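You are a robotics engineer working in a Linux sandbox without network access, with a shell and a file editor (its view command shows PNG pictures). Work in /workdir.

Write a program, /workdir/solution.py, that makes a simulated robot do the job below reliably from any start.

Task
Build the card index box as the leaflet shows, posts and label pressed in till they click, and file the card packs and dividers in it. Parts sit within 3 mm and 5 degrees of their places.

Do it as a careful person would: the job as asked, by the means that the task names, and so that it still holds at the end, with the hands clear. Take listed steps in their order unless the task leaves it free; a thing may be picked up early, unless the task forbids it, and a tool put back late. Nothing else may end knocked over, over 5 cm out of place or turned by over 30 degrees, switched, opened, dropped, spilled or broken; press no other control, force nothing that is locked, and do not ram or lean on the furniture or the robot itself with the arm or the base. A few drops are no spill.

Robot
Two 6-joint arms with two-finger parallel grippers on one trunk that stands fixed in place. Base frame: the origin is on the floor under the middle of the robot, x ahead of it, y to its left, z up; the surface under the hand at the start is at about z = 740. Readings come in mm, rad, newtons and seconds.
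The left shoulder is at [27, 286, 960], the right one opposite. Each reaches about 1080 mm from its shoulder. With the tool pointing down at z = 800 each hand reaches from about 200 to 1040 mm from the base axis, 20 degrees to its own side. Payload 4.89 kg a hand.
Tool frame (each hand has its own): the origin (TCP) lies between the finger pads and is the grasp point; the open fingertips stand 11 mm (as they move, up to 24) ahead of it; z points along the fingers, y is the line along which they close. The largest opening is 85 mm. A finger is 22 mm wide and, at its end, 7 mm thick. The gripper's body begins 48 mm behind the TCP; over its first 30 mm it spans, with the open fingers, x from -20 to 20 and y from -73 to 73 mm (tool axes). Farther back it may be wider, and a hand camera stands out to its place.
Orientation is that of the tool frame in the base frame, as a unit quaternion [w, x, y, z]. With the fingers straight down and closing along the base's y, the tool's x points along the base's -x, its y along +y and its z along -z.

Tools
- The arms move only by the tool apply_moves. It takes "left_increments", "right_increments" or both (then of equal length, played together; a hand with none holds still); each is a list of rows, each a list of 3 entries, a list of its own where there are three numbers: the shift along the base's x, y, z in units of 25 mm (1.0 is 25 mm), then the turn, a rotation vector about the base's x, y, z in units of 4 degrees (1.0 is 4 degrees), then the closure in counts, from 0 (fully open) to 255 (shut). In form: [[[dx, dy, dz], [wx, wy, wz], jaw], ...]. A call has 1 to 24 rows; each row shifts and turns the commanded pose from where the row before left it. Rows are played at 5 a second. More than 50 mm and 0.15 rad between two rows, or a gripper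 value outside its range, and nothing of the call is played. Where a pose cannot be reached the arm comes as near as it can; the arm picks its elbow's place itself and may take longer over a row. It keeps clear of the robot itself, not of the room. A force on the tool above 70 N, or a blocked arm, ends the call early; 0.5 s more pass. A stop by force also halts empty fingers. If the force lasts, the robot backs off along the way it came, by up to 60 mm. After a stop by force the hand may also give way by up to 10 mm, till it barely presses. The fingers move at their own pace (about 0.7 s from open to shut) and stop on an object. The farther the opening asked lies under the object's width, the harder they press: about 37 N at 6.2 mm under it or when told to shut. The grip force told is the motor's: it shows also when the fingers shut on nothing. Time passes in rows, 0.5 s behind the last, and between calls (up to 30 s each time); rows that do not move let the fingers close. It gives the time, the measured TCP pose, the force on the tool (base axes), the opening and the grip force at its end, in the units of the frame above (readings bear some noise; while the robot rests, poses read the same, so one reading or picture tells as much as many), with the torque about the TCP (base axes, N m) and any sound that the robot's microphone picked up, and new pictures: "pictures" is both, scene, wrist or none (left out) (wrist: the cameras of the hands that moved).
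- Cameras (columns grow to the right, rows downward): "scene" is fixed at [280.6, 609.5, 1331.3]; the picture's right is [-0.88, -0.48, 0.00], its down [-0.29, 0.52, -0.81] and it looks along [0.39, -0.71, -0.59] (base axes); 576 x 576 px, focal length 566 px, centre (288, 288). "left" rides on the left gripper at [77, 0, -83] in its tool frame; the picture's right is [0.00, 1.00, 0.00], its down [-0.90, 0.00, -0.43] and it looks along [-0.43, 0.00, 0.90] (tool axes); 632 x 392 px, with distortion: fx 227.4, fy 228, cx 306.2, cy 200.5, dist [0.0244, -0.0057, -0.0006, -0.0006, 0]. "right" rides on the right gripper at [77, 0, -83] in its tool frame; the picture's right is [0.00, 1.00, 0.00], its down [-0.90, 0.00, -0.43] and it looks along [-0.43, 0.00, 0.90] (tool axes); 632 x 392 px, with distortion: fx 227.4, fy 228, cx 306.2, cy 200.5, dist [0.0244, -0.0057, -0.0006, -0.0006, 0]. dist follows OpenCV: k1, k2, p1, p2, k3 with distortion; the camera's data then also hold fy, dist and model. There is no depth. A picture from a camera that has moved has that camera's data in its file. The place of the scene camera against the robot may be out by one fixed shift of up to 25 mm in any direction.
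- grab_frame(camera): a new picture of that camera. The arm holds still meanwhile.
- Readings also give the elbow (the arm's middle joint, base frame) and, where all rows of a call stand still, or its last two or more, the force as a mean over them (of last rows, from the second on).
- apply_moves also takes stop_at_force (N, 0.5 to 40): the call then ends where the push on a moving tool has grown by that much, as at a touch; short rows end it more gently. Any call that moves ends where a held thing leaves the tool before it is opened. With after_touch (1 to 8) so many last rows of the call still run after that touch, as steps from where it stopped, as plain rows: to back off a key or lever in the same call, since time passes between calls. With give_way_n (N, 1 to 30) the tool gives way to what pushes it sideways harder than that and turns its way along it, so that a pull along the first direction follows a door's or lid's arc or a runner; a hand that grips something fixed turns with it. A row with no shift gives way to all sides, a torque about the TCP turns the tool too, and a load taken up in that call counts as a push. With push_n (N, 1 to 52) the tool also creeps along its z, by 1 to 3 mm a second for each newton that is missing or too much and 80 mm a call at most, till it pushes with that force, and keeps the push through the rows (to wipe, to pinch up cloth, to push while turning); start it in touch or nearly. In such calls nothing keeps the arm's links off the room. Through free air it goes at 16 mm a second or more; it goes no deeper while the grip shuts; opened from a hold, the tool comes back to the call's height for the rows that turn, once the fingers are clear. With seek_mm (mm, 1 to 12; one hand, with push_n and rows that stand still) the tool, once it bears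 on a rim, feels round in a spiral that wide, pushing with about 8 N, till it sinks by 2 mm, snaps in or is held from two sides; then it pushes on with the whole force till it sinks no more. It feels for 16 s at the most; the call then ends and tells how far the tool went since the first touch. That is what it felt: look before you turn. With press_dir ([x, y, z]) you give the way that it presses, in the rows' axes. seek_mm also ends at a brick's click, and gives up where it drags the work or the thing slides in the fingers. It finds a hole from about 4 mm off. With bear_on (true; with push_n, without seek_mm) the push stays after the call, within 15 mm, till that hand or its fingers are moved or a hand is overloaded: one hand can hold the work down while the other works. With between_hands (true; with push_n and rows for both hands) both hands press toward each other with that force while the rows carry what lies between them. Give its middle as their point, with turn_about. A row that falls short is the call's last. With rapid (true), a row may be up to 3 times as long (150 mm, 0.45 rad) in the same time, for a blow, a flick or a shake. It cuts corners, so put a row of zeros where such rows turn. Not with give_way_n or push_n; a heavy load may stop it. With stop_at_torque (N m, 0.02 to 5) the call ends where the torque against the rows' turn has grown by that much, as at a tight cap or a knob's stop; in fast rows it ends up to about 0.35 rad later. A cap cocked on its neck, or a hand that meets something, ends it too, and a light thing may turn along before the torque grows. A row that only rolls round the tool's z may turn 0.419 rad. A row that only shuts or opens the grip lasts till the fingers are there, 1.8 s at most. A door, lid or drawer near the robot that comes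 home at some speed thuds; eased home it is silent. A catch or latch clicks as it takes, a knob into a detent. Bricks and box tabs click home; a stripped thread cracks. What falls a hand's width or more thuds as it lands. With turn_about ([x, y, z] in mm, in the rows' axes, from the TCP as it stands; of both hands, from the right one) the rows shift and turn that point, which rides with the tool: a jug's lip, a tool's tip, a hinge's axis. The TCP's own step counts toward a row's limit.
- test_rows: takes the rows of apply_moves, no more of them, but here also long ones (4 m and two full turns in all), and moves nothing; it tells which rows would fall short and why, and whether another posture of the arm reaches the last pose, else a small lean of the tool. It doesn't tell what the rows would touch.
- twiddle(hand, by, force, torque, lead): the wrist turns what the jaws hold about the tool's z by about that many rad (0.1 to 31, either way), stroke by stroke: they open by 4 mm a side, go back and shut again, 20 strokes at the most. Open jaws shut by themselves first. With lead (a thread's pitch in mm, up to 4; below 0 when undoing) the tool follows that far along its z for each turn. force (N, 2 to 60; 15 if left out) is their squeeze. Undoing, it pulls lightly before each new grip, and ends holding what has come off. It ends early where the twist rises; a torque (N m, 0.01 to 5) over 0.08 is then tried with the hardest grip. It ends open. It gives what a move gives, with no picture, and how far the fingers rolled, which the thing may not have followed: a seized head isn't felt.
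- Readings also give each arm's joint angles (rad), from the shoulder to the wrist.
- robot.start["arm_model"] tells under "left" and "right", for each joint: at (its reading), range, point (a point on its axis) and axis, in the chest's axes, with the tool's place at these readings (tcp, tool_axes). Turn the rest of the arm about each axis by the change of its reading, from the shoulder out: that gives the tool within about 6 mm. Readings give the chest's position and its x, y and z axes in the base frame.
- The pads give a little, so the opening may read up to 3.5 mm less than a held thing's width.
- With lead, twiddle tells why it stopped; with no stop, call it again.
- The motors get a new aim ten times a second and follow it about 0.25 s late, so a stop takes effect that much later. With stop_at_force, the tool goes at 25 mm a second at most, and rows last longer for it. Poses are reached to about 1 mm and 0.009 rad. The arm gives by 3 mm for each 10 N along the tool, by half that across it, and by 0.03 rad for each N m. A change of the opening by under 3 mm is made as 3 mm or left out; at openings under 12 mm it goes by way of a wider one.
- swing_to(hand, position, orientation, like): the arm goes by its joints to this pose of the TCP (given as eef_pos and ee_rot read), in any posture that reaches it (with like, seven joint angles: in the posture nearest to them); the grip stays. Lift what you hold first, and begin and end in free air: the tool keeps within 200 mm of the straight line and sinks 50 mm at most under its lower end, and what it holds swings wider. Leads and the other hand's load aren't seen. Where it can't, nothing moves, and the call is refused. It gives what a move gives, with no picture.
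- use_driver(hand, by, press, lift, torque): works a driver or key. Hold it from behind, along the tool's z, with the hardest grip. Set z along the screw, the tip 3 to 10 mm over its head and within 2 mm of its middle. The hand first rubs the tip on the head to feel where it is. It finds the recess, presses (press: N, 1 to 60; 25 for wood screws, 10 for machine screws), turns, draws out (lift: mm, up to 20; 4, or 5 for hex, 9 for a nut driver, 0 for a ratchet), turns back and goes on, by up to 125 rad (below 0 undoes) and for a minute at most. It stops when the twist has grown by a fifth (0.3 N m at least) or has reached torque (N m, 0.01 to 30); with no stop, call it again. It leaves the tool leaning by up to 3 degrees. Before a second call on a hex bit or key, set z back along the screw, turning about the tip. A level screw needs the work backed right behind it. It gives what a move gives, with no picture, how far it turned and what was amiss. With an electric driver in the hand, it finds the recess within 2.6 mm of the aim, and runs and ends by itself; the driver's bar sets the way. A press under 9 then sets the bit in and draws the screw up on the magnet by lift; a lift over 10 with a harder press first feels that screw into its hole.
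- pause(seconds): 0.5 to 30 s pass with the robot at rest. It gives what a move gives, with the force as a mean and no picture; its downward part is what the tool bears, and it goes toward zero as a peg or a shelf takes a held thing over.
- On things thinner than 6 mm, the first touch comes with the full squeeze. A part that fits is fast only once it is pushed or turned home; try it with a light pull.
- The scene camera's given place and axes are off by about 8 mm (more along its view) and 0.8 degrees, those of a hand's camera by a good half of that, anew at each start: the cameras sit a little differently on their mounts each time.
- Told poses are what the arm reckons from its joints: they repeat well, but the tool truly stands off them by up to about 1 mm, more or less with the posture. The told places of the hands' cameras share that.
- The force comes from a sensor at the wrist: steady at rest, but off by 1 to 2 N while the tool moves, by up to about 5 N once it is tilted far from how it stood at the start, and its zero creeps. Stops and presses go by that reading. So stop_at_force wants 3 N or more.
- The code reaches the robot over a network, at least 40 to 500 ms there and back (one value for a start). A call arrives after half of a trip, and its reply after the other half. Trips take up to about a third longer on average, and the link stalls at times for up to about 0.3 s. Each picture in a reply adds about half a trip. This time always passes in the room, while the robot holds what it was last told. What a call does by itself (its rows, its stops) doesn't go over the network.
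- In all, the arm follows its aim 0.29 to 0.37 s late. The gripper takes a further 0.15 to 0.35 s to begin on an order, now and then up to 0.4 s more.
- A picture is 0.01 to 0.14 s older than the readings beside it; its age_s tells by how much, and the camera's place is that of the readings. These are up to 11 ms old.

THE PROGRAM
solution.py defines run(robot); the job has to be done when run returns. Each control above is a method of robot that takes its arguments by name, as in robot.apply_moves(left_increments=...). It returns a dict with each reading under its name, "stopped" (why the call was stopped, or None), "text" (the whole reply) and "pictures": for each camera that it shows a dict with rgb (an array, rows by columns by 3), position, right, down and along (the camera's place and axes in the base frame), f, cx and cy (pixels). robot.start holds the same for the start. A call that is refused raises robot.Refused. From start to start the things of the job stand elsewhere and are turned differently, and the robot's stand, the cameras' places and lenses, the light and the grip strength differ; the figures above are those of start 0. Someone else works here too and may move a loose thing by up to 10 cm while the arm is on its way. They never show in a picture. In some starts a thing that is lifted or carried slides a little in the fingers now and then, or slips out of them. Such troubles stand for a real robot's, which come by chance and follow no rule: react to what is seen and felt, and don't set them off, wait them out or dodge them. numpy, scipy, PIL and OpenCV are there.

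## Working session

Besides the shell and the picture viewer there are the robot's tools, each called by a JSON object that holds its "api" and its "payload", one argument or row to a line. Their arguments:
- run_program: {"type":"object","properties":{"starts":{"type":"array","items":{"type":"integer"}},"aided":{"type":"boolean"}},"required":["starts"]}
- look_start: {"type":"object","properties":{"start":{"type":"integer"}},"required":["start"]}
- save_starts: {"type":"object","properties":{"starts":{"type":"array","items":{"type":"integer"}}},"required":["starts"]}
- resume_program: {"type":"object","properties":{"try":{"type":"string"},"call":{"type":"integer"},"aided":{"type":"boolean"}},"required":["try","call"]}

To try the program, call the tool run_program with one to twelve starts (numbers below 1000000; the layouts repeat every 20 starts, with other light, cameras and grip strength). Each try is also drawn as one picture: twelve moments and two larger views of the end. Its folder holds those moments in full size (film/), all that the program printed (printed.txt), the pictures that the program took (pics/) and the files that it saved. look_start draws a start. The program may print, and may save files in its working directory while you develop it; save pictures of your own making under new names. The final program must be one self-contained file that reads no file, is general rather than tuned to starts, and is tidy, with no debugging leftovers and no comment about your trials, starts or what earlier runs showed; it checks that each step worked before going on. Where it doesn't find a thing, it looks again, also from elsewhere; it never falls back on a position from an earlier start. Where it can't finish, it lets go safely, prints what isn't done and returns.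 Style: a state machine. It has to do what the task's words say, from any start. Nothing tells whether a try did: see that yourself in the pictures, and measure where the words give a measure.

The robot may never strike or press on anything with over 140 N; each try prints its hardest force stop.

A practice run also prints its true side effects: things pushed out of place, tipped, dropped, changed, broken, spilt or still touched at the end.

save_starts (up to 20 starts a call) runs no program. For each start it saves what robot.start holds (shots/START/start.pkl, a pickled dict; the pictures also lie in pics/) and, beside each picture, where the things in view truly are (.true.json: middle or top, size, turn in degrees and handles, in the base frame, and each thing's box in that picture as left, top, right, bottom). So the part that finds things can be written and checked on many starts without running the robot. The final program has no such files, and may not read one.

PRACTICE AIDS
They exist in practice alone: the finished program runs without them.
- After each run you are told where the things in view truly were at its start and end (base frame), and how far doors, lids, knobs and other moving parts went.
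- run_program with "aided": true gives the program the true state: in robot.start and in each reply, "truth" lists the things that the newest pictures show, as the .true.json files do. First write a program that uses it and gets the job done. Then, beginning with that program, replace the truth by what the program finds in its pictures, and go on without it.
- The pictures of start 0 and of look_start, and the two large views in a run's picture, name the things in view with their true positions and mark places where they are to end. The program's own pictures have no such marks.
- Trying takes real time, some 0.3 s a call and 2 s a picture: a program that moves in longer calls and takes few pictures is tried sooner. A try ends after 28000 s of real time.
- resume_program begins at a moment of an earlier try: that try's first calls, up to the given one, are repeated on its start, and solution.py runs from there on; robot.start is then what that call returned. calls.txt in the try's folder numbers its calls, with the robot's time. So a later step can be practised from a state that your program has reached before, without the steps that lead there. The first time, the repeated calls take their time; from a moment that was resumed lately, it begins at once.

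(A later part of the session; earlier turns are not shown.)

```bash
cd /workdir; cat src/a_geometry.py src/b_shapes.py
```

```text
import math
from dataclasses import dataclass
from enum import Enum, auto

import cv2
import numpy as np
from scipy.ndimage import gaussian_filter1d, maximum_filter1d
from scipy.optimize import least_squares
from scipy.spatial.transform import Rotation
from scipy.stats import qmc

# --------------------------------------------------------------------------
# Poses: 4 x 4 matrices, in millimetres and radians
# --------------------------------------------------------------------------

DEG = math.pi / 180
EX, EY, EZ = np.eye(3)
DOWN = np.diag([-1.0, 1.0, -1.0, 1.0])  # fingers down, hand camera on the robot's side


def shift(x=0.0, y=0.0, z=0.0):
    pose = np.eye(4)
    pose[:3, 3] = x, y, z
    return pose


def turn(x=0.0, y=0.0, z=0.0):
    pose = np.eye(4)
    pose[:3, :3] = Rotation.from_rotvec([x, y, z]).as_matrix()
    return pose


def from_vector(vector):
    return shift(*vector[:3]) @ turn(*vector[3:])


def to_vector(pose):
    return np.r_[pose[:3, 3], Rotation.from_matrix(pose[:3, :3]).as_rotvec()]


def inverse(pose):
    result = np.eye(4)
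    result[:3, :3] = pose[:3, :3].T
    result[:3, 3] = -pose[:3, :3].T @ pose[:3, 3]
    return result


def transform(pose, points):
    return np.asarray(points, float) @ pose[:3, :3].T + pose[:3, 3]


def heading(pose):
    return math.atan2(pose[1, 0], pose[0, 0])


def levelled(pose, z):
    """The pose set upright at height z."""
    return shift(pose[0, 3], pose[1, 3], z) @ turn(z=heading(pose))


def wrap(angle):
    return (angle + math.pi) % (2 * math.pi) - math.pi


def length(vector):
    return float(np.linalg.norm(vector))


# --------------------------------------------------------------------------
# Shapes of the kit.  Each has its origin in the middle of its foot, x along
# its length, y from front to back and z up.
# --------------------------------------------------------------------------

class Shape:
    """The edges that a camera can see of a thing, and the boxes that hide others."""

    def __init__(self, size, spacing):
        self.size = np.array(size, float)
        self.spacing = spacing
        self.boxes = []
        self.rows = []

    def edge(self, a, b, face1, face2, dark=(0, 0, 0), marked=False):
        """Samples along an edge between two faces.  `dark` points to its darker side;
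        a marked edge shows even where it is no outline."""
        a, b = np.array(a, float), np.array(b, float)
        span = length(b - a)
        margin = min(1.0, span / 4)
        count = max(2, round((span - 2 * margin) / self.spacing))
        for at in margin + (span - 2 * margin) * (np.arange(count) + 0.5) / count:
            self.rows.append(np.r_[a + (b - a) * at / span, (b - a) / span, face1, face2, dark, marked])

    def box(self, low, high):
        self.boxes.append((np.array(low, float), np.array(high, float)))

    def prism(self, outline, axis, low, high, dark=False):
        """The edges of an anticlockwise outline drawn out along z (axis 2) or y (axis 1)."""
        plane = np.array([EX, EY if axis == 2 else EZ])
        along = np.eye(3)[axis]
        outline = np.array(outline, float)
        sides = np.roll(outline, -1, 0) - outline
        normals = np.c_[sides[:, 1], -sides[:, 0]] / np.linalg.norm(sides, axis=1)[:, None]
        for i, (corner, side, normal) in enumerate(zip(outline @ plane, sides @ plane, normals @ plane)):
            for level, cap in ((low, -along), (high, along)):
                start = corner + level * along
                self.edge(start, start + side, cap, normal, -(cap + normal) * dark)
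            before = normals[i - 1] @ plane
            if before @ side < 0:
                self.edge(corner + low * along, corner + high * along, before, normal, -(before + normal) * dark)

    def block(self, dark=False):
        x, y, z = self.size
        self.box((-x / 2, -y / 2, 0), (x / 2, y / 2, z))
        self.prism(rectangle(0, 0, x, y), 2, 0, z, dark)

    def hole(self, x, y, width, depth, marked=True):
        corners = np.c_[rectangle(x, y, width, depth), np.full(4, self.size[2])]
        for a, b in zip(corners, np.roll(corners, -1, 0)):
            if length(b - a) > 3:
                inward = np.cross(EZ, b - a) / length(b - a)
                self.edge(a, b, EZ, EZ, inward, marked)

    def done(self):
        rows = np.array(self.rows)
        self.points, self.tangents, self.face1, self.face2, self.dark = np.split(rows[:, :15], 5, axis=1)
        self.marked = rows[:, 15] > 0
        low, high = self.boxes[0]
        self.inner = low + (high - low) * (0.1 + 0.8 * qmc.Sobol(3, seed=0).random(64))
        return self


def rectangle(x, y, width, depth):
    return np.array([[-1, -1], [1, -1], [1, 1], [-1, 1]]) * [width / 2, depth / 2] + [x, y]


BASE_TOP = 16.0
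RACK_FLOOR, SOCKET_FLOOR, BAY_FLOOR = 6.0, 8.0, 12.0  # heights at which the parts stand
POST_X, POST_FRONT, POST_BACK = 75.0, -54.6, 69.6
LABEL_Y = -74.7
SLIT_Y = (29.5, -6.6, -42.6)
BAY_Y = (47.5, 11.4, -24.6)
TAB_FOOT = 80.0
BAND_WIDTH = 26.0


def base_shape():
    shape = Shape((178, 167, BASE_TOP), 2.5)
    shape.block(dark=True)
    for x in (-POST_X, POST_X):
        for y in (POST_FRONT, POST_BACK):
            shape.hole(x, y, 16.3, 16.3)
    shape.hole(0, LABEL_Y, 50.3, 5.3)
    for slit, bay in zip(SLIT_Y, BAY_Y):
        shape.hole(0, slit, 128.4, 2.4)
        shape.hole(0, bay, 129, 24, marked=False)
    return shape.done()


def rack_shape(height, parts):
    shape = Shape((170, 290, height), 3)
    shape.block(dark=True)
    for part in parts:
        shape.hole(*part.slot[:2, 3], *(part.shape.size[:2] + part.kind.slack))
    return shape.done()


def post_shape():
    shape = Shape((16, 16, 68), 1.5)
    side = np.array([[-8, -8], [-1.85, -8], [-1.85, -4], [1.85, -4], [1.85, -8]])
    quarter = np.array([[0, 1], [-1, 0]])
    outline = np.vstack([side @ np.linalg.matrix_power(quarter, i) for i in range(4)])
    shape.prism(outline, 2, 0, 68)
    shape.box((-4, -4, 0), (4, 4, 68))
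    for corner in rectangle(0, 0, 2, 2):
        low, high = np.sort([corner * 1.85, corner * 8], axis=0)
        shape.box((*low, 0), (*high, 68))
    return shape.done()


def plate_shape(size, spacing):
    shape = Shape(size, spacing)
    shape.block()
    return shape.done()


def divider_shape(tab):
    shape = Shape((127, 2, 98), 2.5)
    outline = [(-63.5, 0), (63.5, 0), (63.5, TAB_FOOT), (tab + 21.5, TAB_FOOT), (tab + 18.5, 98),
               (tab - 18.5, 98), (tab - 21.5, TAB_FOOT), (-63.5, TAB_FOOT)]
    shape.prism([p for p, q in zip(outline, outline[1:] + outline[:1]) if p != q], 1, -1, 1)
    shape.box((-63.5, -1, 0), (63.5, 1, TAB_FOOT))
    shape.box((tab - 18.5, -1, TAB_FOOT), (tab + 18.5, 1, 98))
    return shape.done()


def pack_shape():
    shape = Shape((127, 22, 76), 3)
    shape.block()
    for x in (-BAND_WIDTH / 2, BAND_WIDTH / 2):
        shape.edge((x, -11, 76), (x, 11, 76), EZ, EZ, marked=True)
        for side in (-1, 1):
            shape.edge((x, 11 * side, 0), (x, 11 * side, 76), EY * side, EY * side, marked=True)
    return shape.done()


def fingertip_reach(gap):
    """How far the fingertips stand ahead of the TCP at this opening."""
    return math.sqrt(57.15 ** 2 - (gap / 2 - 6) ** 2) - 33.0


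def gripper_boxes(gap):
    tip = fingertip_reach(gap)
    boxes = [((-21, -70, -110), (21, 70, -36))]
    for side in (-1, 1):
        for x, near, far, top, bottom in ((11, 0, 7, -38, 0), (10, 7, 14, -38, -4), (18, 1, 22, -60, -37),
                                          (15, 14, 42, -75, -40), (15, 30, 62, -110, -58)):
            low, high = sorted((side * (gap / 2 + near), side * (gap / 2 + far)))
            boxes.append(((-x, low, tip + top), (x, high, tip + bottom)))
    return [(np.array(low, float), np.array(high, float)) for low, high in boxes]


class Body:
    """A thing of the job.  Its pose is kept in the frame of what holds it: a rack, the
    base, a hand, or nothing (the room)."""

    def __init__(self, name, shape, paint=None, parent=None, local=None):
        self.name, self.shape, self.paint, self.parent, self.local = name, shape, paint, parent, local

    @property
    def known(self):
        return self.local is not None and (not isinstance(self.parent, Body) or self.parent.known)

    @property
    def pose(self):
        return self.local if self.parent is None else self.parent.pose @ self.local

    def attach(self, parent, pose):
        self.parent = parent
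        self.local = pose if parent is None else inverse(parent.pose) @ pose
```

```bash
cd /workdir; cat src/c_vision.py
```

```text
# --------------------------------------------------------------------------
# Seeing: shapes are fitted to the edges in a hand camera's picture
# --------------------------------------------------------------------------

PROFILE_STEP = 0.5  # pixels between the samples across an edge
SEARCH_CELL = 3.0  # mm between the places tried in a search over the table
FAINTEST_EDGE = 0.02  # change of colour per pixel, as a share of the brightness


def chroma(rgb):
    """Log red and log blue over green: a colour without its brightness."""
    logs = np.log(np.maximum(np.asarray(rgb, np.float32), 0) + 8)
    return logs[..., [0, 2]] - logs[..., [1]]


def has_paint(chromas, paint):
    along = chromas @ paint / length(paint)
    across = chromas @ [-paint[1], paint[0]] / length(paint)
    return (along > 0.4 * length(paint)) & (np.abs(across) < 0.4 * along + 0.02)


class View:
    """A picture, with the camera that took it and the things that may hide others in it."""

    def __init__(self, picture, tool, mount, gap, white, bodies):
        self.rgb = np.asarray(picture["rgb"], np.float32)
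        self.focal = np.array([picture["f"], picture.get("fy", picture["f"])], float)
        self.centre = np.array([picture["cx"], picture["cy"]], float)
        self.distortion = np.array(picture.get("dist", np.zeros(5)), float)
        self.tool, self.camera, self.gap = tool, tool @ mount, gap
        self.white, self.bodies = white, bodies

    def project(self, points):
        """Pixels of points in the room, and whether they lie in the picture."""
        local = transform(inverse(self.camera), points)
        depth = np.maximum(local[..., 2], 1.0)
        x, y = np.clip(local[..., 0] / depth, -2, 2), np.clip(local[..., 1] / depth, -2, 2)
        k1, k2, p1, p2, k3 = self.distortion
        r2 = x * x + y * y
        radial = 1 + r2 * (k1 + r2 * (k2 + r2 * k3))
        pixels = np.stack([x * radial + 2 * p1 * x * y + p2 * (r2 + 2 * x * x),
                           y * radial + p1 * (r2 + 2 * y * y) + 2 * p2 * x * y], -1) * self.focal + self.centre
        limit = np.array(self.rgb.shape[1::-1]) - 5
        return pixels, (local[..., 2] > 20) & np.all((pixels > 4) & (pixels < limit), -1)

    def pixel_rate(self, points, normals):
        """Pixels that each point moves along its normal for a millimetre along the room's axes."""
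        pixels = self.project(points)[0]
        return np.stack([((self.project(points + 0.1 * axis)[0] - pixels) * normals).sum(1) * 10
                         for axis in np.eye(3)], 1)

    def blocked(self, points, pose, boxes, margin):
        """Whether the line of sight to each point passes through one of the boxes."""
        eye = transform(inverse(pose), self.camera[:3, 3])
        rays = transform(inverse(pose), points) - eye
        rays[np.abs(rays) < 1e-9] = 1e-9
        result = np.zeros(len(points), bool)
        for low, high in boxes:
            a, b = (low - margin - eye) / rays, (high + margin - eye) / rays
            enter, leave = np.minimum(a, b).max(1), np.maximum(a, b).min(1)
            result |= (enter < leave) & (enter < 1) & (leave > 0)
        return result

    def hidden(self, points, owner=None, own=True):
        result = self.blocked(points, self.tool, gripper_boxes(self.gap), 1.0)
        for body in self.bodies:
            if body.known and (own or body is not owner):
                margin = -0.1 if body is owner else 0.6
                result |= self.blocked(points, body.pose, body.shape.boxes, margin)
        return result

    def colours(self, pixels):
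        pixels = pixels.astype(np.float32)
        return cv2.remap(self.rgb, pixels[..., 0], pixels[..., 1], cv2.INTER_CUBIC, borderMode=cv2.BORDER_REPLICATE)

    def paint_share(self, body):
        """The share of a body's visible area that has its colour, or None if it is out of sight."""
        points = transform(body.pose, body.shape.inner)
        pixels, inside = self.project(points)
        inside &= ~self.hidden(points, body, own=False)
        if inside.sum() < 8:
            return None
        return has_paint(chroma(self.colours(pixels[None, inside])[0]) - self.white, body.paint).mean()


class Edges:
    """The colour changes across the visible edges of some bodies, within `reach` pixels."""

    def __init__(self, view, bodies, reach):
        self.view = view
        columns = zip(*(self.visible(body) for body in bodies))
        self.points, tangents, dark, self.expected = (np.concatenate(column) for column in columns)
        pixels = view.project(self.points)[0]
        along = view.project(self.points + 0.2 * tangents)[0] - pixels
        along /= np.maximum(np.linalg.norm(along, axis=1, keepdims=True), 1e-9)
        self.normals = np.c_[-along[:, 1], along[:, 0]]
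        self.rate = view.pixel_rate(self.points, self.normals)
        self.offsets = np.arange(-reach - 2, reach + 2.01, PROFILE_STEP)
        self.strength = np.zeros((len(pixels), len(self.offsets)))
        if len(pixels):
            across = pixels[:, None] + self.normals[:, None] * self.offsets[:, None]
            profile = sum(view.colours(across + step * along[:, None]) for step in (-1, 0, 1)) / 3
            slope = gaussian_filter1d(profile, 1.2, axis=1, order=1, mode="nearest") / PROFILE_STEP
            grey = slope @ [0.3, 0.55, 0.15]
            self.strength = np.sqrt(grey ** 2 + 0.25 * ((slope - grey[..., None]) ** 2).sum(2))
            self.strength[grey * (self.rate * dark).sum(1)[:, None] > 0] = 0
            self.strength /= profile.mean((1, 2))[:, None] + 25

    def visible(self, body):
        shape, pose = body.shape, body.pose
        to_eye = transform(inverse(pose), self.view.camera[:3, 3]) - shape.points
        to_eye /= np.linalg.norm(to_eye, axis=1, keepdims=True)
        front1, front2 = (shape.face1 * to_eye).sum(1) > 0, (shape.face2 * to_eye).sum(1) > 0
        outline, flat = front1 != front2, np.all(shape.face1 == shape.face2, 1)
        points = transform(pose, shape.points)
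        keep = (front1 | front2) & self.view.project(points)[1] & (np.abs((shape.tangents * to_eye).sum(1)) < 0.985)
        keep[keep] = ~self.view.hidden(points[keep], body)
        dark = shape.dark * (outline | flat)[:, None]
        return (points[keep], shape.tangents[keep] @ pose[:3, :3].T, dark[keep] @ pose[:3, :3].T,
                (outline | shape.marked)[keep])

    def jacobian(self, frame):
        """Pixels that each sample moves for a shift along and a turn about the frame's axes."""
        arms = self.points - frame[:3, 3]
        return np.c_[self.rate @ frame[:3, :3], np.cross(arms, self.rate) @ frame[:3, :3]]

    def peaks(self, reach):
        """For each sample, the offset and the strength of the most likely edge near it."""
        before, here, after = self.strength[:, :-2], self.strength[:, 1:-1], self.strength[:, 2:]
        offsets = self.offsets[1:-1]
        is_peak = (here > before) & (here >= after) & (here > FAINTEST_EDGE) & (np.abs(offsets) <= reach)
        merit = is_peak * np.sqrt(here) * np.exp(-(offsets / reach) ** 2)
        best = np.arange(len(here)), merit.argmax(1)
        bend = np.minimum(before[best] - 2 * here[best] + after[best], -1e-9)
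        offset = offsets[best[1]] + PROFILE_STEP * np.clip((before[best] - after[best]) / (2 * bend), -0.5, 0.5)
        return offset, here[best] * is_peak[best]

    def support(self):
        """The share of the expected edge samples that the picture shows in place."""
        offset, strength = self.peaks(1.5)
        found = (strength > 0) & (np.abs(offset) < 0.8)
        return found[self.expected].sum() / (self.expected.sum() + 5)


def scan(view, bodies, moved, spread, centre=np.eye(4)):
    """Moves a body to where the edges agree best, among poses spread about its own."""
    spread = np.asarray(spread, float)
    frame = moved.pose @ centre
    probe = Edges(view, bodies, 0)
    if len(probe.points) < 10:
        return
    reach = min(np.percentile(np.abs(probe.jacobian(frame)) @ spread, 90), 40)
    edges = Edges(view, bodies, math.ceil(reach))
    jacobian = edges.jacobian(frame)[edges.expected]
    merit = edges.strength[edges.expected]
    merit = merit / (merit + 4 * FAINTEST_EDGE)
    cloud = qmc.Sobol(6, seed=0).random(2048) * 2 - 1
    best = np.zeros(6)
    for scale in (1.0, 0.25):
        blurred = maximum_filter1d(merit, 1 + 2 * round(reach * scale / 8), axis=1)
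        steps = np.vstack([best, best + cloud * spread * scale])
        columns = np.rint((steps @ jacobian.T - edges.offsets[0]) / PROFILE_STEP).astype(int)
        scores = blurred[np.arange(len(merit)), np.clip(columns, 0, len(edges.offsets) - 1)].sum(1)
        best = steps[scores.argmax()]
    moved.local = moved.local @ centre @ from_vector(best) @ inverse(centre)


def fit(view, bodies, moved, sigma, spread=None, centre=np.eye(4)):
    """Fits the pose of one body to a picture, by the edges of all the given bodies.

    `sigma` tells how far the pose may leave what it was, `spread` how far it is first
    searched for; both are in the body's frame, moved to `centre`.  Gives the support."""
    prior = moved.local @ centre
    stiffness = 1 / np.asarray(sigma, float) ** 2
    if spread is not None:
        scan(view, bodies, moved, spread, centre)
    for reach in (3.0, 2.0, 1.5, 1.5):
        edges = Edges(view, bodies, reach)
        if len(edges.points) < 10:
            return 0.0
        offset, strength = edges.peaks(reach)
        jacobian = edges.jacobian(moved.pose @ centre)
        trust = np.where(edges.expected, 1.0, 0.3) * strength / (strength + 2 * FAINTEST_EDGE)
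        drift = to_vector(inverse(prior) @ moved.local @ centre)
        step = np.zeros(6)
        for _ in range(4):
            weight = trust / (1 + ((offset - jacobian @ step) / (0.25 * reach)) ** 2) / 0.6 ** 2
            normal = jacobian.T @ (jacobian * weight[:, None]) + np.diag(stiffness)
            step = np.linalg.solve(normal, jacobian.T @ (weight * offset) - stiffness * drift)
        moved.local = moved.local @ centre @ from_vector(step) @ inverse(centre)
    return Edges(view, bodies, 1.5).support()


def search_grid(view):
    """Level points under the camera, SEARCH_CELL apart."""
    origin = view.camera[:2, 3] + view.camera[:2, 2] * 150
    rows, columns = np.mgrid[-150:150, -150:150] * SEARCH_CELL
    return np.stack([origin[0] + columns, origin[1] + rows, np.zeros(rows.shape)], -1)


def best_poses(grid, scores_by_yaw, count):
    """The level poses with the highest scores, a little apart from each other."""
    best, best_yaw = np.full(grid.shape[:2], -np.inf), np.zeros(grid.shape[:2])
    for yaw, score in scores_by_yaw:
        best_yaw[score > best] = yaw
        best = np.maximum(best, score)
    poses = []
    for _ in range(count):
        row, column = np.unravel_index(best.argmax(), best.shape)
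        poses.append(shift(*grid[row, column]) @ turn(z=best_yaw[row, column]))
        best[max(row - 5, 0):row + 6, max(column - 5, 0):column + 6] = -np.inf
    return poses


def outline_matches(view, body, count):
    """Level moves of a body, from the origin, that put its top's outline on edges of its colour."""
    grid = search_grid(view)
    points = grid + transform(body.pose, [0, 0, body.shape.size[2]])
    pixels, inside = view.project(points)
    inside &= ~view.blocked(points.reshape(-1, 3), view.tool, gripper_boxes(view.gap), 4.0).reshape(inside.shape)
    feature = chroma(view.colours(pixels)) @ body.paint / length(body.paint)
    feature -= 0.7 * np.log(np.maximum(view.colours(pixels).mean(2), 0) + 8)
    slope = np.stack(np.gradient(cv2.GaussianBlur(feature, (0, 0), 1.0))[::-1], -1)
    slope *= (inside / (np.linalg.norm(slope, axis=2) + 0.05))[..., None]
    slope = cv2.GaussianBlur(slope.astype(np.float32), (0, 0), 1.0)

    half = body.shape.size[:2] / 2
    radius = math.ceil(length(half) / SEARCH_CELL) + 3
    y, x = np.mgrid[-radius:radius + 1, -radius:radius + 1] * SEARCH_CELL

    def score(yaw):
        u, v = x * math.cos(yaw) + y * math.sin(yaw), y * math.cos(yaw) - x * math.sin(yaw)
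        mask = np.clip(0.5 - np.maximum(np.abs(u) - half[0], np.abs(v) - half[1]) / SEARCH_CELL, 0, 1)
        template = np.stack(np.gradient(mask)[::-1], -1).astype(np.float32)
        return np.pad(cv2.matchTemplate(slope, template, cv2.TM_CCORR), radius)

    return best_poses(grid, ((yaw, score(yaw)) for yaw in np.arange(0, 180, 3) * DEG), count)


def paint_matches(view, bodies, count):
    """Level moves of some bodies, from the origin, that put most of them on their own colours."""
    grid, border = search_grid(view), 80
    chromas = chroma(cv2.GaussianBlur(view.rgb, (0, 0), 0.7)) - view.white
    samples = []
    for body in bodies:
        mask = cv2.GaussianBlur(has_paint(chromas, body.paint).astype(np.float32), (0, 0), 1.5)
        for point in transform(body.pose, body.shape.inner[:64 // 2 ** (len(bodies) // 3)]):
            pixels, inside = view.project(grid + [0, 0, point[2]])
            layer = cv2.remap(mask, pixels.astype(np.float32), None, cv2.INTER_LINEAR) * inside
            samples.append((point, np.pad(layer, border)))

    def score(yaw):
        total, spin = np.zeros(grid.shape[:2], np.float32), turn(z=yaw)
        for point, layer in samples:
            column, row = np.rint(transform(spin, point)[:2] / SEARCH_CELL).astype(int) + border
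            total += layer[row:row + len(total), column:column + len(total)]
        return total

    return best_poses(grid, ((yaw, score(yaw)) for yaw in np.arange(0, 360, 3) * DEG), count)


def solve_mount(samples, mount, table):
    """Hand-eye calibration from pairs of (tool pose, pose of the base in the camera).

    Gives the camera's pose in the tool, the base's pose and the largest misfit in mm."""
    first = samples[-1][0] @ mount @ samples[-1][1]
    base = levelled(first, table)

    def misfits(x):
        cameras = (base @ from_vector(x[6:]) @ inverse(seen) for _, seen in samples)
        tools = (camera @ inverse(mount @ from_vector(x[:6])) for camera in cameras)
        return np.array([to_vector(inverse(told) @ tool) for (told, _), tool in zip(samples, tools)])

    def residuals(x):
        return np.r_[(misfits(x) / np.repeat([0.25, 0.0015], 3)).ravel(),
                     x / np.r_[6, 6, 6, 0.015, 0.015, 0.015, 50, 50, 1.0, 0.003, 0.003, 1]]

    x = least_squares(residuals, np.zeros(12), x_scale=np.tile(np.repeat([1, 0.005], 3), 2)).x
    worst = np.linalg.norm(misfits(x)[:, :3], axis=1).max()
    return mount @ from_vector(x[:6]), base @ from_vector(x[6:]), worst
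```

```bash
cd /workdir; cat src/d_kit.py src/e_hand.py
```

```text
# --------------------------------------------------------------------------
# The kit, and the steps of the leaflet
# --------------------------------------------------------------------------

TABLE = 740.0

# Chroma of each colour, against that of the table.
PAINT = {"base": (0.21, -0.11), "post": (0.31, -0.45), "label": (0.15, -0.35), "panel": (0.08, -0.16),
         "green pack": (-0.24, -0.31), "blue pack": (-0.21, 0.23), "pink pack": (0.34, 0.12),
         "green divider": (-0.72, -0.46), "blue divider": (-0.35, 0.65), "red divider": (0.8, 0.0)}


@dataclass(frozen=True)
class Kind:
    """How the parts of one kind are handled."""
    side: str  # the hand that fetches them
    depth: float  # how far the fingertips reach below the top
    opening: float  # of the fingers on the way to the part
    entry: float  # height over the seat at which the part meets what guides it
    push: float  # N with which it is slid in
    slack: tuple  # by how much its slot in the rack is longer and wider
    sway: float  # how far it may lean in a slot
    lean: float = 0.0  # it goes in leaning forward, which leaves room for the finger behind it
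    clicks: bool = False


POST = Kind("right", 22, 32, 8, 9, (1.5, 1.5), 0.01, clicks=True)
LABEL = Kind("right", 14, 22, 8, 8, (1.5, 1.0), 0.03, clicks=True)
PANEL = Kind("left", 17, 20, 60, 7, (2.0, 0.6), 0.05)
PACK = Kind("right", 11, 36, 4, 5, (4.0, 4.0), 0.005, lean=7 * DEG)
DIVIDER = Kind("left", 14, 20, 8, 5, (2.0, 0.6), 0.05)


class Part(Body):
    """A part, with its slot in a rack and its seat in the base."""

    def __init__(self, name, kind, shape, paint, rack, slot, seat, grip_x=0.0):
        super().__init__(name, shape, np.array(PAINT[paint]), rack, shift(*slot, RACK_FLOOR))
        self.kind, self.rack, self.slot, self.seat, self.grip_x = kind, rack, self.local, seat, grip_x


class Kit:
    def __init__(self):
        self.base = Body("base", base_shape(), np.array(PAINT["base"]))
        self.card_rack = Body("card rack", None)
        self.panel_rack = Body("panel rack", None)
        self.parts = [*self.posts(), self.label(), *self.panels(), *self.cards()]
        for rack, height in ((self.card_rack, 14), (self.panel_rack, 18)):
            rack.shape = rack_shape(height, self.on(rack))
        self.bodies = [self.base, self.card_rack, self.panel_rack, *self.parts]

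    def posts(self):
        corners = [(x, y) for y in (POST_BACK, POST_FRONT) for x in (-POST_X, POST_X)]
        for number, (slot_x, (x, y)) in enumerate(zip((-66, -22, 22, 66), corners), 1):
            yield Part(f"post {number}", POST, post_shape(), "post", self.card_rack, (slot_x, -60),
                       shift(x, y, SOCKET_FLOOR))

    def label(self):
        return Part("label holder", LABEL, plate_shape((50, 5, 34), 1.5), "label", self.card_rack, (0, -118),
                    shift(0, LABEL_Y, SOCKET_FLOOR))

    def panels(self):
        middle = (POST_FRONT + POST_BACK) / 2
        for name, span, slot_y, seat in (("back", 141, -126, shift(0, POST_BACK, BASE_TOP)),
                                         ("front", 141, -42, shift(0, POST_FRONT, BASE_TOP)),
                                         ("left", 115, -84, shift(-POST_X, middle, BASE_TOP) @ turn(z=90 * DEG)),
                                         ("right", 115, 0, shift(POST_X, middle, BASE_TOP) @ turn(z=-90 * DEG))):
            yield Part(f"{name} panel", PANEL, plate_shape((span, 3, 58), 2.5), "panel", self.panel_rack,
                       (0, slot_y), seat)

    def cards(self):
        """From the back to the front: a pack, then the divider before it."""
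        for row, (pack, divider) in enumerate((("green", "green"), ("blue", "blue"), ("pink", "red"))):
            pack, divider, tab = f"{pack} pack", f"{divider} divider", 42 * (1 - row)
            yield Part(pack, PACK, pack_shape(), pack, self.card_rack, (0, 2 + 56 * row),
                       shift(0, BAY_Y[row], BAY_FLOOR), grip_x=36 if row == 2 else 0)
            yield Part(divider, DIVIDER, divider_shape(tab), divider, self.panel_rack, (0, 126 - 42 * row),
                       shift(0, SLIT_Y[row], SOCKET_FLOOR), grip_x=tab)

    def on(self, holder):
        return [part for part in self.parts if part.parent is holder]


# --------------------------------------------------------------------------
# The hands
# --------------------------------------------------------------------------

FAST, CAREFUL, SLOW = 40.0, 12.0, 2.0  # mm for each row
SIDE_STIFFNESS = 6.7  # N for each mm that the arm gives across the tool
ROW_TURN = 0.12  # rad for each row
JAW_GAPS, JAW_COUNTS = (0, 2.8, 8.4, 18.5, 28.3, 45.1, 65.2, 85.1), (255, 245, 230, 200, 170, 120, 60, 0)


def camera_pose(picture):
    pose = shift(*picture["position"])
    pose[:3, :3] = Rotation.from_matrix(np.c_[picture["right"], picture["down"], picture["along"]]).as_matrix()
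    return pose


class Hand:
    """One arm with its gripper and its camera."""

    def __init__(self, robot, side, kit):
        self.robot, self.side, self.kit = robot, side, kit
        self.sign = 1 if side == "left" else -1
        self.clicked = False
        self.take(robot.start)
        self.aim, self.jaw = self.pose, 0
        self.told_mount = self.mount = inverse(self.pose) @ camera_pose(robot.start["pictures"][side])
        self.white = np.zeros(2)

    def take(self, reply):
        w, x, y, z = reply[f"{self.side}_ee_rot"]
        self.pose = shift(*reply[f"{self.side}_eef_pos"])
        self.pose[:3, :3] = Rotation.from_quat([x, y, z, w]).as_matrix()
        self.force = np.array(reply.get(f"{self.side}_mean force", reply[f"{self.side}_wrist_force"]), float)
        self.gap = reply[f"{self.side}_finger_gap"]
        self.reply = reply
        self.clicked |= "snap" in reply.get("heard", "")

    def rows_to(self, target, speed):
        step = target[:3, 3] - self.aim[:3, 3]
        spin = Rotation.from_matrix(target[:3, :3] @ self.aim[:3, :3].T).as_rotvec()
        count = max(1, math.ceil(length(step) / speed), math.ceil(length(spin) / ROW_TURN))
        self.aim = target
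        return [[(step / count / 25).tolist(), (spin / count / (4 * DEG)).tolist(), self.jaw]] * count

    def still(self, count):
        return [[[0, 0, 0], [0, 0, 0], self.jaw]] * count

    def play(self, rows, **options):
        """Plays rows, and tells whether they ran to their end."""
        for first in range(0, len(rows), 24):
            self.take(self.robot.apply_moves(**{f"{self.side}_increments": rows[first:first + 24]}, **options))
            if self.reply["stopped"]:
                self.aim = self.pose
                return False
        return True

    def move(self, *targets, speed=FAST, **options):
        return self.play([row for target in targets for row in self.rows_to(target, speed)], **options)

    def set_opening(self, gap):
        self.jaw = int(round(np.interp(gap, JAW_GAPS, JAW_COUNTS)))

    def grip(self, gap):
        self.set_opening(gap)
        self.play(self.still(4))

    def look(self):
        self.play(self.still(1), pictures="wrist")
        picture = self.reply["pictures"][self.side]
        self.aim = self.pose = camera_pose(picture) @ inverse(self.told_mount)
        return View(picture, self.pose, self.mount, self.gap, self.white, self.kit.bodies)
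```

```bash
cd /workdir; cat src/f_job.py; cat dev/hook.py
```

```text
# --------------------------------------------------------------------------
# The job
# --------------------------------------------------------------------------

CARRY_HEIGHT = 975.0  # of the TCP: whatever it holds clears all things on the table
PARKING = (600.0, 400.0, 1120.0)
SURVEY_HEIGHT = 1140.0  # of the camera
CALIBRATION_VIEWS = ((0, 0), (85, 18), (85, -12), (0, 18), (-85, -12), (-85, 18))  # yaw and tilt, degrees

# How far a thing that stands on the table may be from where it was thought to be
ON_TABLE = (20, 20, 1, 0.003, 0.003, 0.2)
UNCALIBRATED = (20, 20, 10, 0.03, 0.03, 0.2)
NEAR = (8, 8, 3, 0, 0, 0.05)
WIDE = (14, 14, 8, 0, 0, 0.06)
IN_HAND = (0.4, 0.7, 0.3, 0.008, 0.004, 0.008)


class Trouble(Exception):
    """The job cannot go on."""


class State(Enum):
    CALIBRATE = auto()
    NEXT_STEP = auto()
    FIND = auto()
    GRASP = auto()
    CARRY = auto()
    ALIGN = auto()
    INSERT = auto()
    PRESS = auto()
    RELEASE = auto()
    CHECK = auto()
    FINISH = auto()
    DONE = auto()


def tool_yaw(pose):
    return heading(pose @ DOWN)


def at_height(pose, z):
    return shift(z=z - pose[2, 3]) @ pose


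class Job:
    def __init__(self, robot):
        self.kit = Kit()
        self.base = self.kit.base
        self.hands = {side: Hand(robot, side, self.kit) for side in ("right", "left")}
        self.hand = self.part = None

    def run(self):
        state = State.CALIBRATE
        try:
            while state is not State.DONE:
                state = getattr(self, state.name.lower())()
        except Trouble as trouble:
            print(f"Stopped: {trouble}.")

    # ---- moving about

    def use(self, side):
        if self.hand is not self.hands[side]:
            for hand in self.hands.values():
                if hand.side != side:
                    self.park(hand)
            self.hand = self.hands[side]
        return self.hand

    def park(self, hand):
        self.travel(hand, shift(PARKING[0], PARKING[1] * hand.sign, PARKING[2]) @ DOWN)

    def travel(self, hand, target):
        """Up, across and down, with the camera passing on the robot's side."""
        start = at_height(hand.aim, max(hand.aim[2, 3], CARRY_HEIGHT))
        end = at_height(target, max(target[2, 3], CARRY_HEIGHT))
        middle = shift(*(start[:3, 3] + end[:3, 3]) / 2) @ turn(z=(tool_yaw(start) + tool_yaw(end)) / 2) @ DOWN
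        if not hand.move(start, middle, end, target):
            raise Trouble(f"the {hand.side} arm was stopped on its way")

    # ---- finding things

    def group(self, holder):
        return [holder] + self.kit.on(holder)

    def score(self, view, holder, support):
        shares = [view.paint_share(body) for body in self.group(holder) if body.paint is not None]
        return support + np.mean([share or 0.0 for share in shares])

    def search(self, holder):
        """Looks over the table, from one place after another, for a thing that stands on it."""
        hand, rest = self.hand, shift(z=TABLE)
        across = 0 if holder is self.base else 220 * hand.sign
        for x, y in ((650, 0), (740, 0), (560, 0), (650, 130), (650, -130)):
            tool = turn(y=12 * DEG) @ DOWN
            self.travel(hand, shift(*([x, across + y, SURVEY_HEIGHT] - transform(tool, hand.mount[:3, 3]))) @ tool)
            view = hand.look()
            if not hand.white.any():
                hand.white = view.white = np.median(chroma(view.rgb[:len(view.rgb) // 2]), axis=(0, 1))
            if self.search_view(view, holder, rest):
                return
        raise Trouble(f"the {holder.name} was not found")

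    def search_view(self, view, holder, rest):
        before, holder.local = holder.local, rest
        bodies = self.group(holder)
        if holder is self.base:
            moves = [move @ turn(z=quarter * 90 * DEG) for move in outline_matches(view, holder, 2)
                     for quarter in range(4)]
        else:
            moves = paint_matches(view, [b for b in bodies if b.paint is not None and length(b.paint) > 0.3], 3)
        results = []
        for move in moves:
            holder.local = move @ rest
            support = fit(view, bodies, holder, (20, 20, 5, 0.01, 0.01, 0.2), WIDE)
            results.append((self.score(view, holder, support), support, holder.local))
        score, support, best = max(results, key=lambda result: result[0])
        found = support > (0.75 if holder is self.base else 0.5) and score > 1.1
        holder.local = levelled(best, TABLE) if found else before
        return found

    def track(self, view, holder, spread=NEAR):
        """Fits a thing that stands on the table to a new picture, and tells whether it is there."""
        before = holder.local
        holder.local = levelled(before, TABLE)
        bodies = [holder] + [part for part in self.kit.on(holder) if part.kind.sway < 0.04]
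        support = fit(view, bodies, holder, ON_TABLE, spread)
        if support < 0.55:
            holder.local = before
        return support >= 0.55

    def calibrate_hand(self):
        hand, samples = self.hand, []
        for yaw, tilt in CALIBRATION_VIEWS:
            tool = turn(z=yaw * DEG) @ turn(y=tilt * DEG) @ DOWN
            focus = hand.mount[:3, 3] + 190 * np.array([-math.sin(12 * DEG), 0, math.cos(12 * DEG)])
            target = shift(*(transform(self.base.pose, [0, 0, BASE_TOP]) - transform(tool, focus))) @ tool
            if samples:
                hand.move(target)
            else:
                self.travel(hand, target)
            view = hand.look()
            self.base.local = levelled(self.base.pose, TABLE)
            if fit(view, [self.base], self.base, UNCALIBRATED, WIDE) < 0.7:
                return False
            samples.append((view.tool, inverse(view.camera) @ self.base.pose))
            hand.mount, self.base.local, misfit = solve_mount(samples, hand.told_mount, TABLE)
            if misfit > 0.8:
                return False
        return True

    # ---- states

    def calibrate(self):
        for side in ("left", "right"):
            hand = self.use(side)
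            for _ in range(4):
                hand.mount = hand.told_mount
                self.search(self.base)
                if self.calibrate_hand():
                    break
            else:
                raise Trouble(f"the {side} camera could not be calibrated")
        return State.NEXT_STEP

    def next_step(self):
        waiting = [part for part in self.kit.parts if part.parent is not self.base]
        if not waiting:
            return State.FINISH
        self.part = waiting[0]
        self.use(self.part.kind.side)
        self.misses = 0
        return State.FIND

    def grip_pose(self):
        """The tool in the part's frame, turned so that the camera is on the robot's side at the seat."""
        part = self.part
        height = part.shape.size[2] - part.kind.depth + fingertip_reach(part.shape.size[1])
        grips = [shift(part.grip_x, 0, height) @ turn(z=yaw) @ DOWN for yaw in (0, math.pi)]
        return min(grips, key=lambda grip: max(abs(tool_yaw(self.base.pose @ part.seat @ grip)),
                                               abs(tool_yaw(part.pose @ grip)) - 30 * DEG))

    def fit_standing(self, view, part):
        """Fits a part that stands in a slot or on the table."""
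        sway = part.kind.sway
        return fit(view, [part], part, (3, 1, 0.7, sway, 0.002, 0.01), (5, 2, 0, 1.2 * sway, 0, 0.01))

    def find(self):
        hand, part = self.hand, self.part
        if not part.known:
            self.search(part.parent)
        self.grip = self.grip_pose()
        hand.set_opening(part.kind.opening)
        above = levelled(part.pose, part.pose[2, 3]) @ shift(-part.grip_x, 0, 45) @ self.grip
        aside = -50 * np.sign(above[0, 1])
        self.travel(hand, above @ shift(-35 if part.shape.size[0] > 100 else 0, aside, 0))
        view = hand.look()
        if part.parent is None:
            if not self.track(view, part):
                self.search(part)
                return State.FIND
            return State.GRASP
        if not self.track(view, part.parent):
            self.search(part.parent)
            return State.FIND
        part.local = part.slot
        support = self.fit_standing(view, part)
        if support < 0.4 and (view.paint_share(part) or 0) < 0.3:
            part.parent = part.local = None
            self.search(part)
            return State.FIND
        return State.GRASP

    def grasp(self):
        hand, part = self.hand, self.part
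        upright = levelled(part.pose, part.pose[2, 3])
        target = upright @ self.grip
        hand.move(shift(z=45) @ target, speed=25)
        if not hand.move(target, speed=5, stop_at_force=8):
            raise Trouble(f"the fingers met something at the {part.name}")
        hand.grip(0)
        x, _, z = (inverse(upright) @ hand.pose)[:3, 3] - self.grip[:3, 3]
        part.parent, part.local = hand, inverse(shift(x, 0, z) @ self.grip)
        self.held = part.local
        hand.move(shift(z=20) @ hand.aim, speed=5)
        return State.CARRY

    def goal(self, height):
        """Where the part is when it stands this high over its seat, ready to go in."""
        edge = shift(y=-self.part.shape.size[1] / 2)
        lean = shift(y=3 * self.part.kind.lean) @ edge @ turn(x=self.part.kind.lean) @ inverse(edge)
        return self.base.pose @ shift(z=height) @ self.part.seat @ lean

    def tool_for(self, height):
        return self.goal(height) @ inverse(self.part.local)

    def height_over_seat(self):
        return (inverse(self.goal(0)) @ self.part.pose)[2, 3]

    def fit_held(self, view):
        self.part.local = self.held
        return fit(view, [self.part], self.part, IN_HAND, None, shift(*self.grip[:3, 3]))

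    def carry(self):
        self.travel(self.hand, at_height(self.tool_for(0), CARRY_HEIGHT))
        view = self.hand.look()
        self.fit_held(view)
        if not self.track(view, self.base):
            self.search(self.base)
            return State.CARRY
        return State.ALIGN

    def align(self):
        hand, part = self.hand, self.part
        if not hand.move(self.tool_for(part.kind.entry + 10), speed=10, stop_at_force=6):
            raise Trouble(f"the {part.name} met something over the base")
        view = hand.look()
        self.fit_held(view)
        if not self.track(view, self.base):
            return State.CARRY
        return State.INSERT

    def line_up(self, goal):
        """Corrects the aim until the readings put the part's foot at the goal."""
        hand, part = self.hand, self.part
        half = part.shape.size[0] / 2
        for attempt in range(8):
            error = to_vector(inverse(part.pose) @ goal)
            skew = abs(error[5]) * half
            if attempt and abs(error[0]) < 0.3 and abs(error[1]) < 0.2 and skew < 0.2 and abs(error[2]) < 1:
                return
            error[3:5] *= length(error[3:5]) > 0.5 * DEG
            error[5] *= skew > 0.15
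            aim = part.pose @ from_vector(error) @ inverse(part.pose) @ hand.aim
            hand.move(shift(z=4) @ aim, aim, speed=6)

    def insert(self):
        hand, part = self.hand, self.part
        hand.clicked = False
        self.line_up(self.goal(part.kind.entry + 2))
        hand.move(shift(z=-self.height_over_seat() - 2) @ hand.aim, speed=3, stop_at_force=part.kind.push)
        if self.height_over_seat() < (5.5 if part.kind.clicks else 2.0):
            return State.RELEASE
        self.misses += 1
        hand.move(shift(z=part.kind.entry + 10 - self.height_over_seat()) @ hand.aim, speed=CAREFUL)
        if self.misses > 5:
            raise Trouble(f"the {part.name} does not go in")
        return State.ALIGN

    def release(self):
        hand, part = self.hand, self.part
        part.attach(self.base, part.pose)
        hand.grip(part.shape.size[1] + 6)
        hand.move(hand.aim @ shift(z=-part.kind.depth - 6), speed=5)
        if part.kind.clicks and not hand.clicked:
            return State.PRESS
        return State.CHECK

    def press(self):
        hand, part = self.hand, self.part
        hand.grip(0)
        top = self.base.pose @ part.seat @ shift(z=part.shape.size[2] + fingertip_reach(0))
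        hand.move(at_height(hand.aim, top[2, 3] - 1), speed=3, stop_at_force=5)
        for force in (14, 22, 30, 38, 46, 52):
            if not hand.clicked:
                relief = shift(*hand.force[:2] / SIDE_STIFFNESS)
                hand.play(hand.rows_to(relief @ hand.aim, FAST) + hand.still(6), push_n=force)
        hand.move(shift(z=30) @ hand.aim, speed=CAREFUL)
        hand.aim = hand.pose
        if not hand.clicked:
            raise Trouble(f"the {part.name} does not click")
        return State.CHECK

    def check(self):
        self.hand.move(shift(z=35) @ self.hand.aim)
        view = self.hand.look()
        self.part.local = self.part.seat
        self.track(view, self.base)
        self.fit_standing(view, self.part)
        return State.NEXT_STEP

    def finish(self):
        for hand in self.hands.values():
            self.park(hand)
        return State.DONE


def run(robot):
    Job(robot).run()


# ======================= development hooks =======================
import pickle as _pk, time as _tm
np.set_printoptions(precision=2, suppress=True, linewidth=220)
_LOG = []; _N = [0]; _J = [None]; _T0 = _tm.process_time()
_QUIET = []; _TX = []
def _p(*a):
    _QUIET.append(' '.join(str(x) for x in a))
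def _snap(kit):
    return {b.name: (getattr(b.parent, 'name', getattr(b.parent, 'side', None)), None if b.local is None else b.local.copy()) for b in kit.bodies}
def _v(T):
    v = to_vector(T); return np.r_[v[:3], v[3:] / DEG]
_fit0 = fit
def fit(view, bodies, moved, sigma, *a, **k):
    before = moved.local
    s = _fit0(view, bodies, moved, sigma, *a, **k)
    _p('      fit', moved.name, len(bodies), 'sup %.2f' % s, _v(inverse(before) @ moved.local))
    if _LOG: _LOG[-1]['after'] = _snap(_J[0].kit)
    return s
_solve0 = solve_mount
def solve_mount(*a):
    r = _solve0(*a); _p('      mount', _v(inverse(a[1]) @ r[0]), 'z %.1f misfit %.2f' % (r[1][2, 3], r[2])); return r
_look0 = Hand.look
def _look(self, *a, **k):
    v = _look0(self, *a, **k)
    pic = {k: x for k, x in self.reply['pictures'][self.side].items() if k != 'rgb'}
    _LOG.append(dict(call=_N[0], side=self.side, pic=pic, tool=v.tool, mount=self.mount, gap=v.gap, white=v.white, before=_snap(self.kit),
                     after=_snap(self.kit), truth=self.reply.get('truth'), part=getattr(_J[0].part, 'name', None)))
    _p('    look', len(_LOG) - 1)
    return v
Hand.look = _look
class _Robot:
    def __init__(s, r): s._r = r; s.start = r.start; s.Refused = r.Refused
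    def __getattr__(s, n):
        f = getattr(s._r, n)
        def g(**k):
            r = f(**k); _N[0] += 1
            for h in ('left', 'right'):
                if h + '_increments' in k:
                    H = _J[0].hands[h]; P = np.array(r[h + '_eef_pos'])
                    snd = {a: b for a, b in r.items() if not a.startswith(('left', 'right', 'chest')) and a not in ('text', 'stopped', 'truth', 'pictures', 'time_s')}; _TX.append((_N[0], r['text']))
                    _p('   #%d t%.0f' % (_N[0], r['time_s']), h[0], len(k[h + '_increments']), {a: b for a, b in k.items() if 'incr' not in a and a != 'pictures'} or '',
                       P, 'e', P - H.aim[:3, 3], 'F', np.array(r[h + '_wrist_force']), 'T', np.array(r[h + '_ft_torque']), 'gap', r[h + '_finger_gap'], r[h + '_gripper_force'], (r['stopped'] or '').replace('the force on the tool changed by as much as was asked', 'touch')[:60], snd or '')
            return r
        return g
def _wrap(name):
    f = getattr(Job, name)
    def g(self):
        _p(name.upper(), getattr(self.part, 'name', ''))
        r = f(self)
        if self.part is not None and self.part.known and self.base.known and name in ('align', 'insert', 'press', 'check', 'release'):
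            _p('  -> off seat', _v(inverse(self.base.pose @ self.part.seat) @ self.part.pose))
        if name in ('find', 'carry', 'align', 'check') and _LOG and _LOG[-1]['truth'] and self.part.known:
            _p('  -> truth', _truth(self.part), 'base', _truth(self.base))
        return r
    setattr(Job, name, g)
def _truth(b):
    c = transform(b.pose, [0, 0, b.shape.size[2] / 2])
    T = [t for t in _LOG[-1]['truth'] if sorted(t['size']) == sorted(b.shape.size.tolist())]
    if not T: return None
    t = min(T, key=lambda t: length(t['centre'] - c))
    return np.round(np.r_[(t['centre'] - c) @ b.pose[:3, :3], (t['yaw'] - heading(b.pose) / DEG + 90) % 180 - 90, t['tilt']], 1)
for _s in State:
    if hasattr(Job, _s.name.lower()): _wrap(_s.name.lower())
def run(robot):
    job = _J[0] = Job(_Robot(robot))
    try:
        _DEV(job) if '_DEV' in globals() else job.run()
    finally:
        _pk.dump(_LOG, open('log.pkl', 'wb')); open('trace.txt', 'w').write('\n'.join(_QUIET) + '\n')
        open('texts.txt', 'w').write('\n'.join('#%d\n%s' % t for t in _TX))
        print('cpu %.0f s, %d calls, %d looks' % (_tm.process_time() - _T0, _N[0], len(_LOG)))

_h0 = Job.height_over_seat
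def _h(self):
    v = _v(inverse(self.goal(0)) @ self.part.pose)
    line = '    at %s' % v
    if _QUIET[-1] != line: _p(line)
    return _h0(self)
Job.height_over_seat = _h
```

```bash
cd /workdir; cat dev/brief.py dev/flow.py dev/show.py dev/lib.py; python3 dev/flow.py 012 | cut -c1-1500
```

```text
import sys,re
t=open(sys.argv[1]+'/trace.txt').read().split('\n')
pat=sys.argv[2] if len(sys.argv)>2 else '.'
cur=''
for l in t:
    if l and l[0]!=' ': cur=l
    if not re.search(pat,cur): continue
    l=re.sub(r"\{'stopped in row.*?\"\}?$|; the commanded pose.*",'',l)
    l=re.sub(r" T \[.*?\]",'',l); l=re.sub(r' +',' ',l).replace('[ ','[').replace(' ]',']').replace("stopped in row","ROW").replace("'stop_at_force'","saf")
    if l.startswith(' look'): print(l.strip(),end=':'); continue
    if re.match(r' #\d+ t\d+ . 1 \[',l): continue
    print(l[:200])
import sys,glob,re
for d in sorted(glob.glob('/workdir/runs/%s_start*'%sys.argv[1]),key=lambda d:int(d.split('start')[1])):
    out=[];cur=[];name=''
    for l in open(d+'/trace.txt'):
        if l[0]==' ' or not l.strip(): continue
        w=l.split()
        if w[0]=='NEXT_STEP':
            if cur and ''.join(cur) not in ('FGCAIRK','FGCAIRPK','c'): out.append(name+':'+''.join(cur))
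            cur=[]; continue
        name=' '.join(w[1:]); cur.append({'CHECK':'K','CALIBRATE':'c','FINISH':'end'}.get(w[0],w[0][0]) if w[0] in 'CHECK CALIBRATE FINISH FIND GRASP CARRY ALIGN INSERT RELEASE PRESS'.split() else '('+w[0].lower()+')')
    out.append(name+':'+''.join(cur))
    print(d.split('_start')[1],' | '.join(out),'||',open(d+'/printed.txt').read().strip().replace('\n',' '))
from lib import *
# show.py run i,j,k [Z] [x0,y0,x1,y1]
g=Log(sys.argv[1]); Z=int(sys.argv[3]) if len(sys.argv)>3 else 2
crop=[int(a) for a in sys.argv[4].split(',')] if len(sys.argv)>4 else None
ims=[g.show(int(i),Z,crop) for i in sys.argv[2].split(',')]
tile(ims,'/workdir/pics/a.png',max(1,min(len(ims),2000//ims[0].shape[1])))
import sys,pickle,time,types,glob,numpy as np
sys.path.insert(0,'/workdir/dev'); from draw import *
np.set_printoptions(precision=2,suppress=True,linewidth=200)
S=types.ModuleType('S'); sys.modules['S']=S
exec(compile(''.join(open(f).read() for f in sorted(glob.glob('/workdir/src/[a-y]_*.py'))),'S','exec'),S.__dict__)
globals().update({k:v for k,v in S.__dict__.items() if k[0]!='_'})
def tool(r,h):
    q=r[h+'_ee_rot']; T=shift(*r[h+'_eef_pos']); T[:3,:3]=Rotation.from_quat([*q[1:],q[0]]).as_matrix(); return T
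def mount(r,h):
    p=r['pictures'][h]; T=shift(*p['position']); T[:3,:3]=Rotation.from_matrix(np.array([p['right'],p['down'],p['along']]).T).as_matrix(); return inverse(tool(r,h))@T
class Log:
    def __init__(s,run):
        s.run=run if run.startswith('/') else '/workdir/runs/'+run; s.L=pickle.load(open(s.run+'/log.pkl','rb')); s.kit=Kit()
        s.files=[f for f in sorted(glob.glob(s.run+'/pics/*.png'),key=lambda f:int(f.split('/')[-1].split('_')[0])) if not f.split('/')[-1].startswith('000_')]
    def view(s,i,when='after'):
        e=s.L[i]; K=s.kit; names={b.name:b for b in K.bodies}
        hand=types.SimpleNamespace(pose=e['tool'],side=e['side'])
        for n,(p,loc) in e[when].items():
            b=names[n]; b.parent=None if p is None else names.get(p,hand); b.local=loc
        pic=dict(e['pic']); pic['rgb']=cv2.imread(s.files[i])[:,:,::-1]
        s.n=names; s.e=e
        return View(pic,e['tool'],e['mount'],e['gap'],e['white'],K.bodies)
    def show(s,i,Z=2,crop=None,when='after',only=None):
        v=s.view(i,when); im=overlay(S,v,[b for b in s.kit.bodies if only is None or any(o in b.name for o in only)],Z,crop)
        im=np.ascontiguousarray(im); cv2.putText(im,'%d %s'%(i,s.e['part']),(5,20),0,.7,(255,255,0),2); return im
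0 post 1:FGCAIAIRPK | post 2:FGCAIAIRPK | blue pack:FGCA || Stopped: the blue pack met something over the base. cpu 19 s, 309 calls, 64 looks
1 left panel:FGCAIAIRK | green divider:FGCAIAIAIAIAIRK | blue pack:FGCA || Stopped: the blue pack met something over the base. cpu 19 s, 349 calls, 67 looks
2 post 3:FGCAIAIRPK | post 4:FGCAIAIAIAIAIAI || Stopped: the post 4 does not go in. cpu 11 s, 185 calls, 36 looks
3 label holder:FGCAIAIRPK | back panel:FGCAIAIRK | blue pack:FFGCAIAIRK | blue divider:FGCAIAIAIAIRK | red divider:FGCAIAIRK | red divider:end || cpu 26 s, 442 calls, 86 looks
4 post 4:FGCAIAIRPK | green divider:FGCAIAIAIAIAIAI || Stopped: the green divider does not go in. cpu 19 s, 327 calls, 65 looks
5 green divider:FGCAIAIAIAIAIAI || Stopped: the green divider does not go in. cpu 19 s, 323 calls, 64 looks
```

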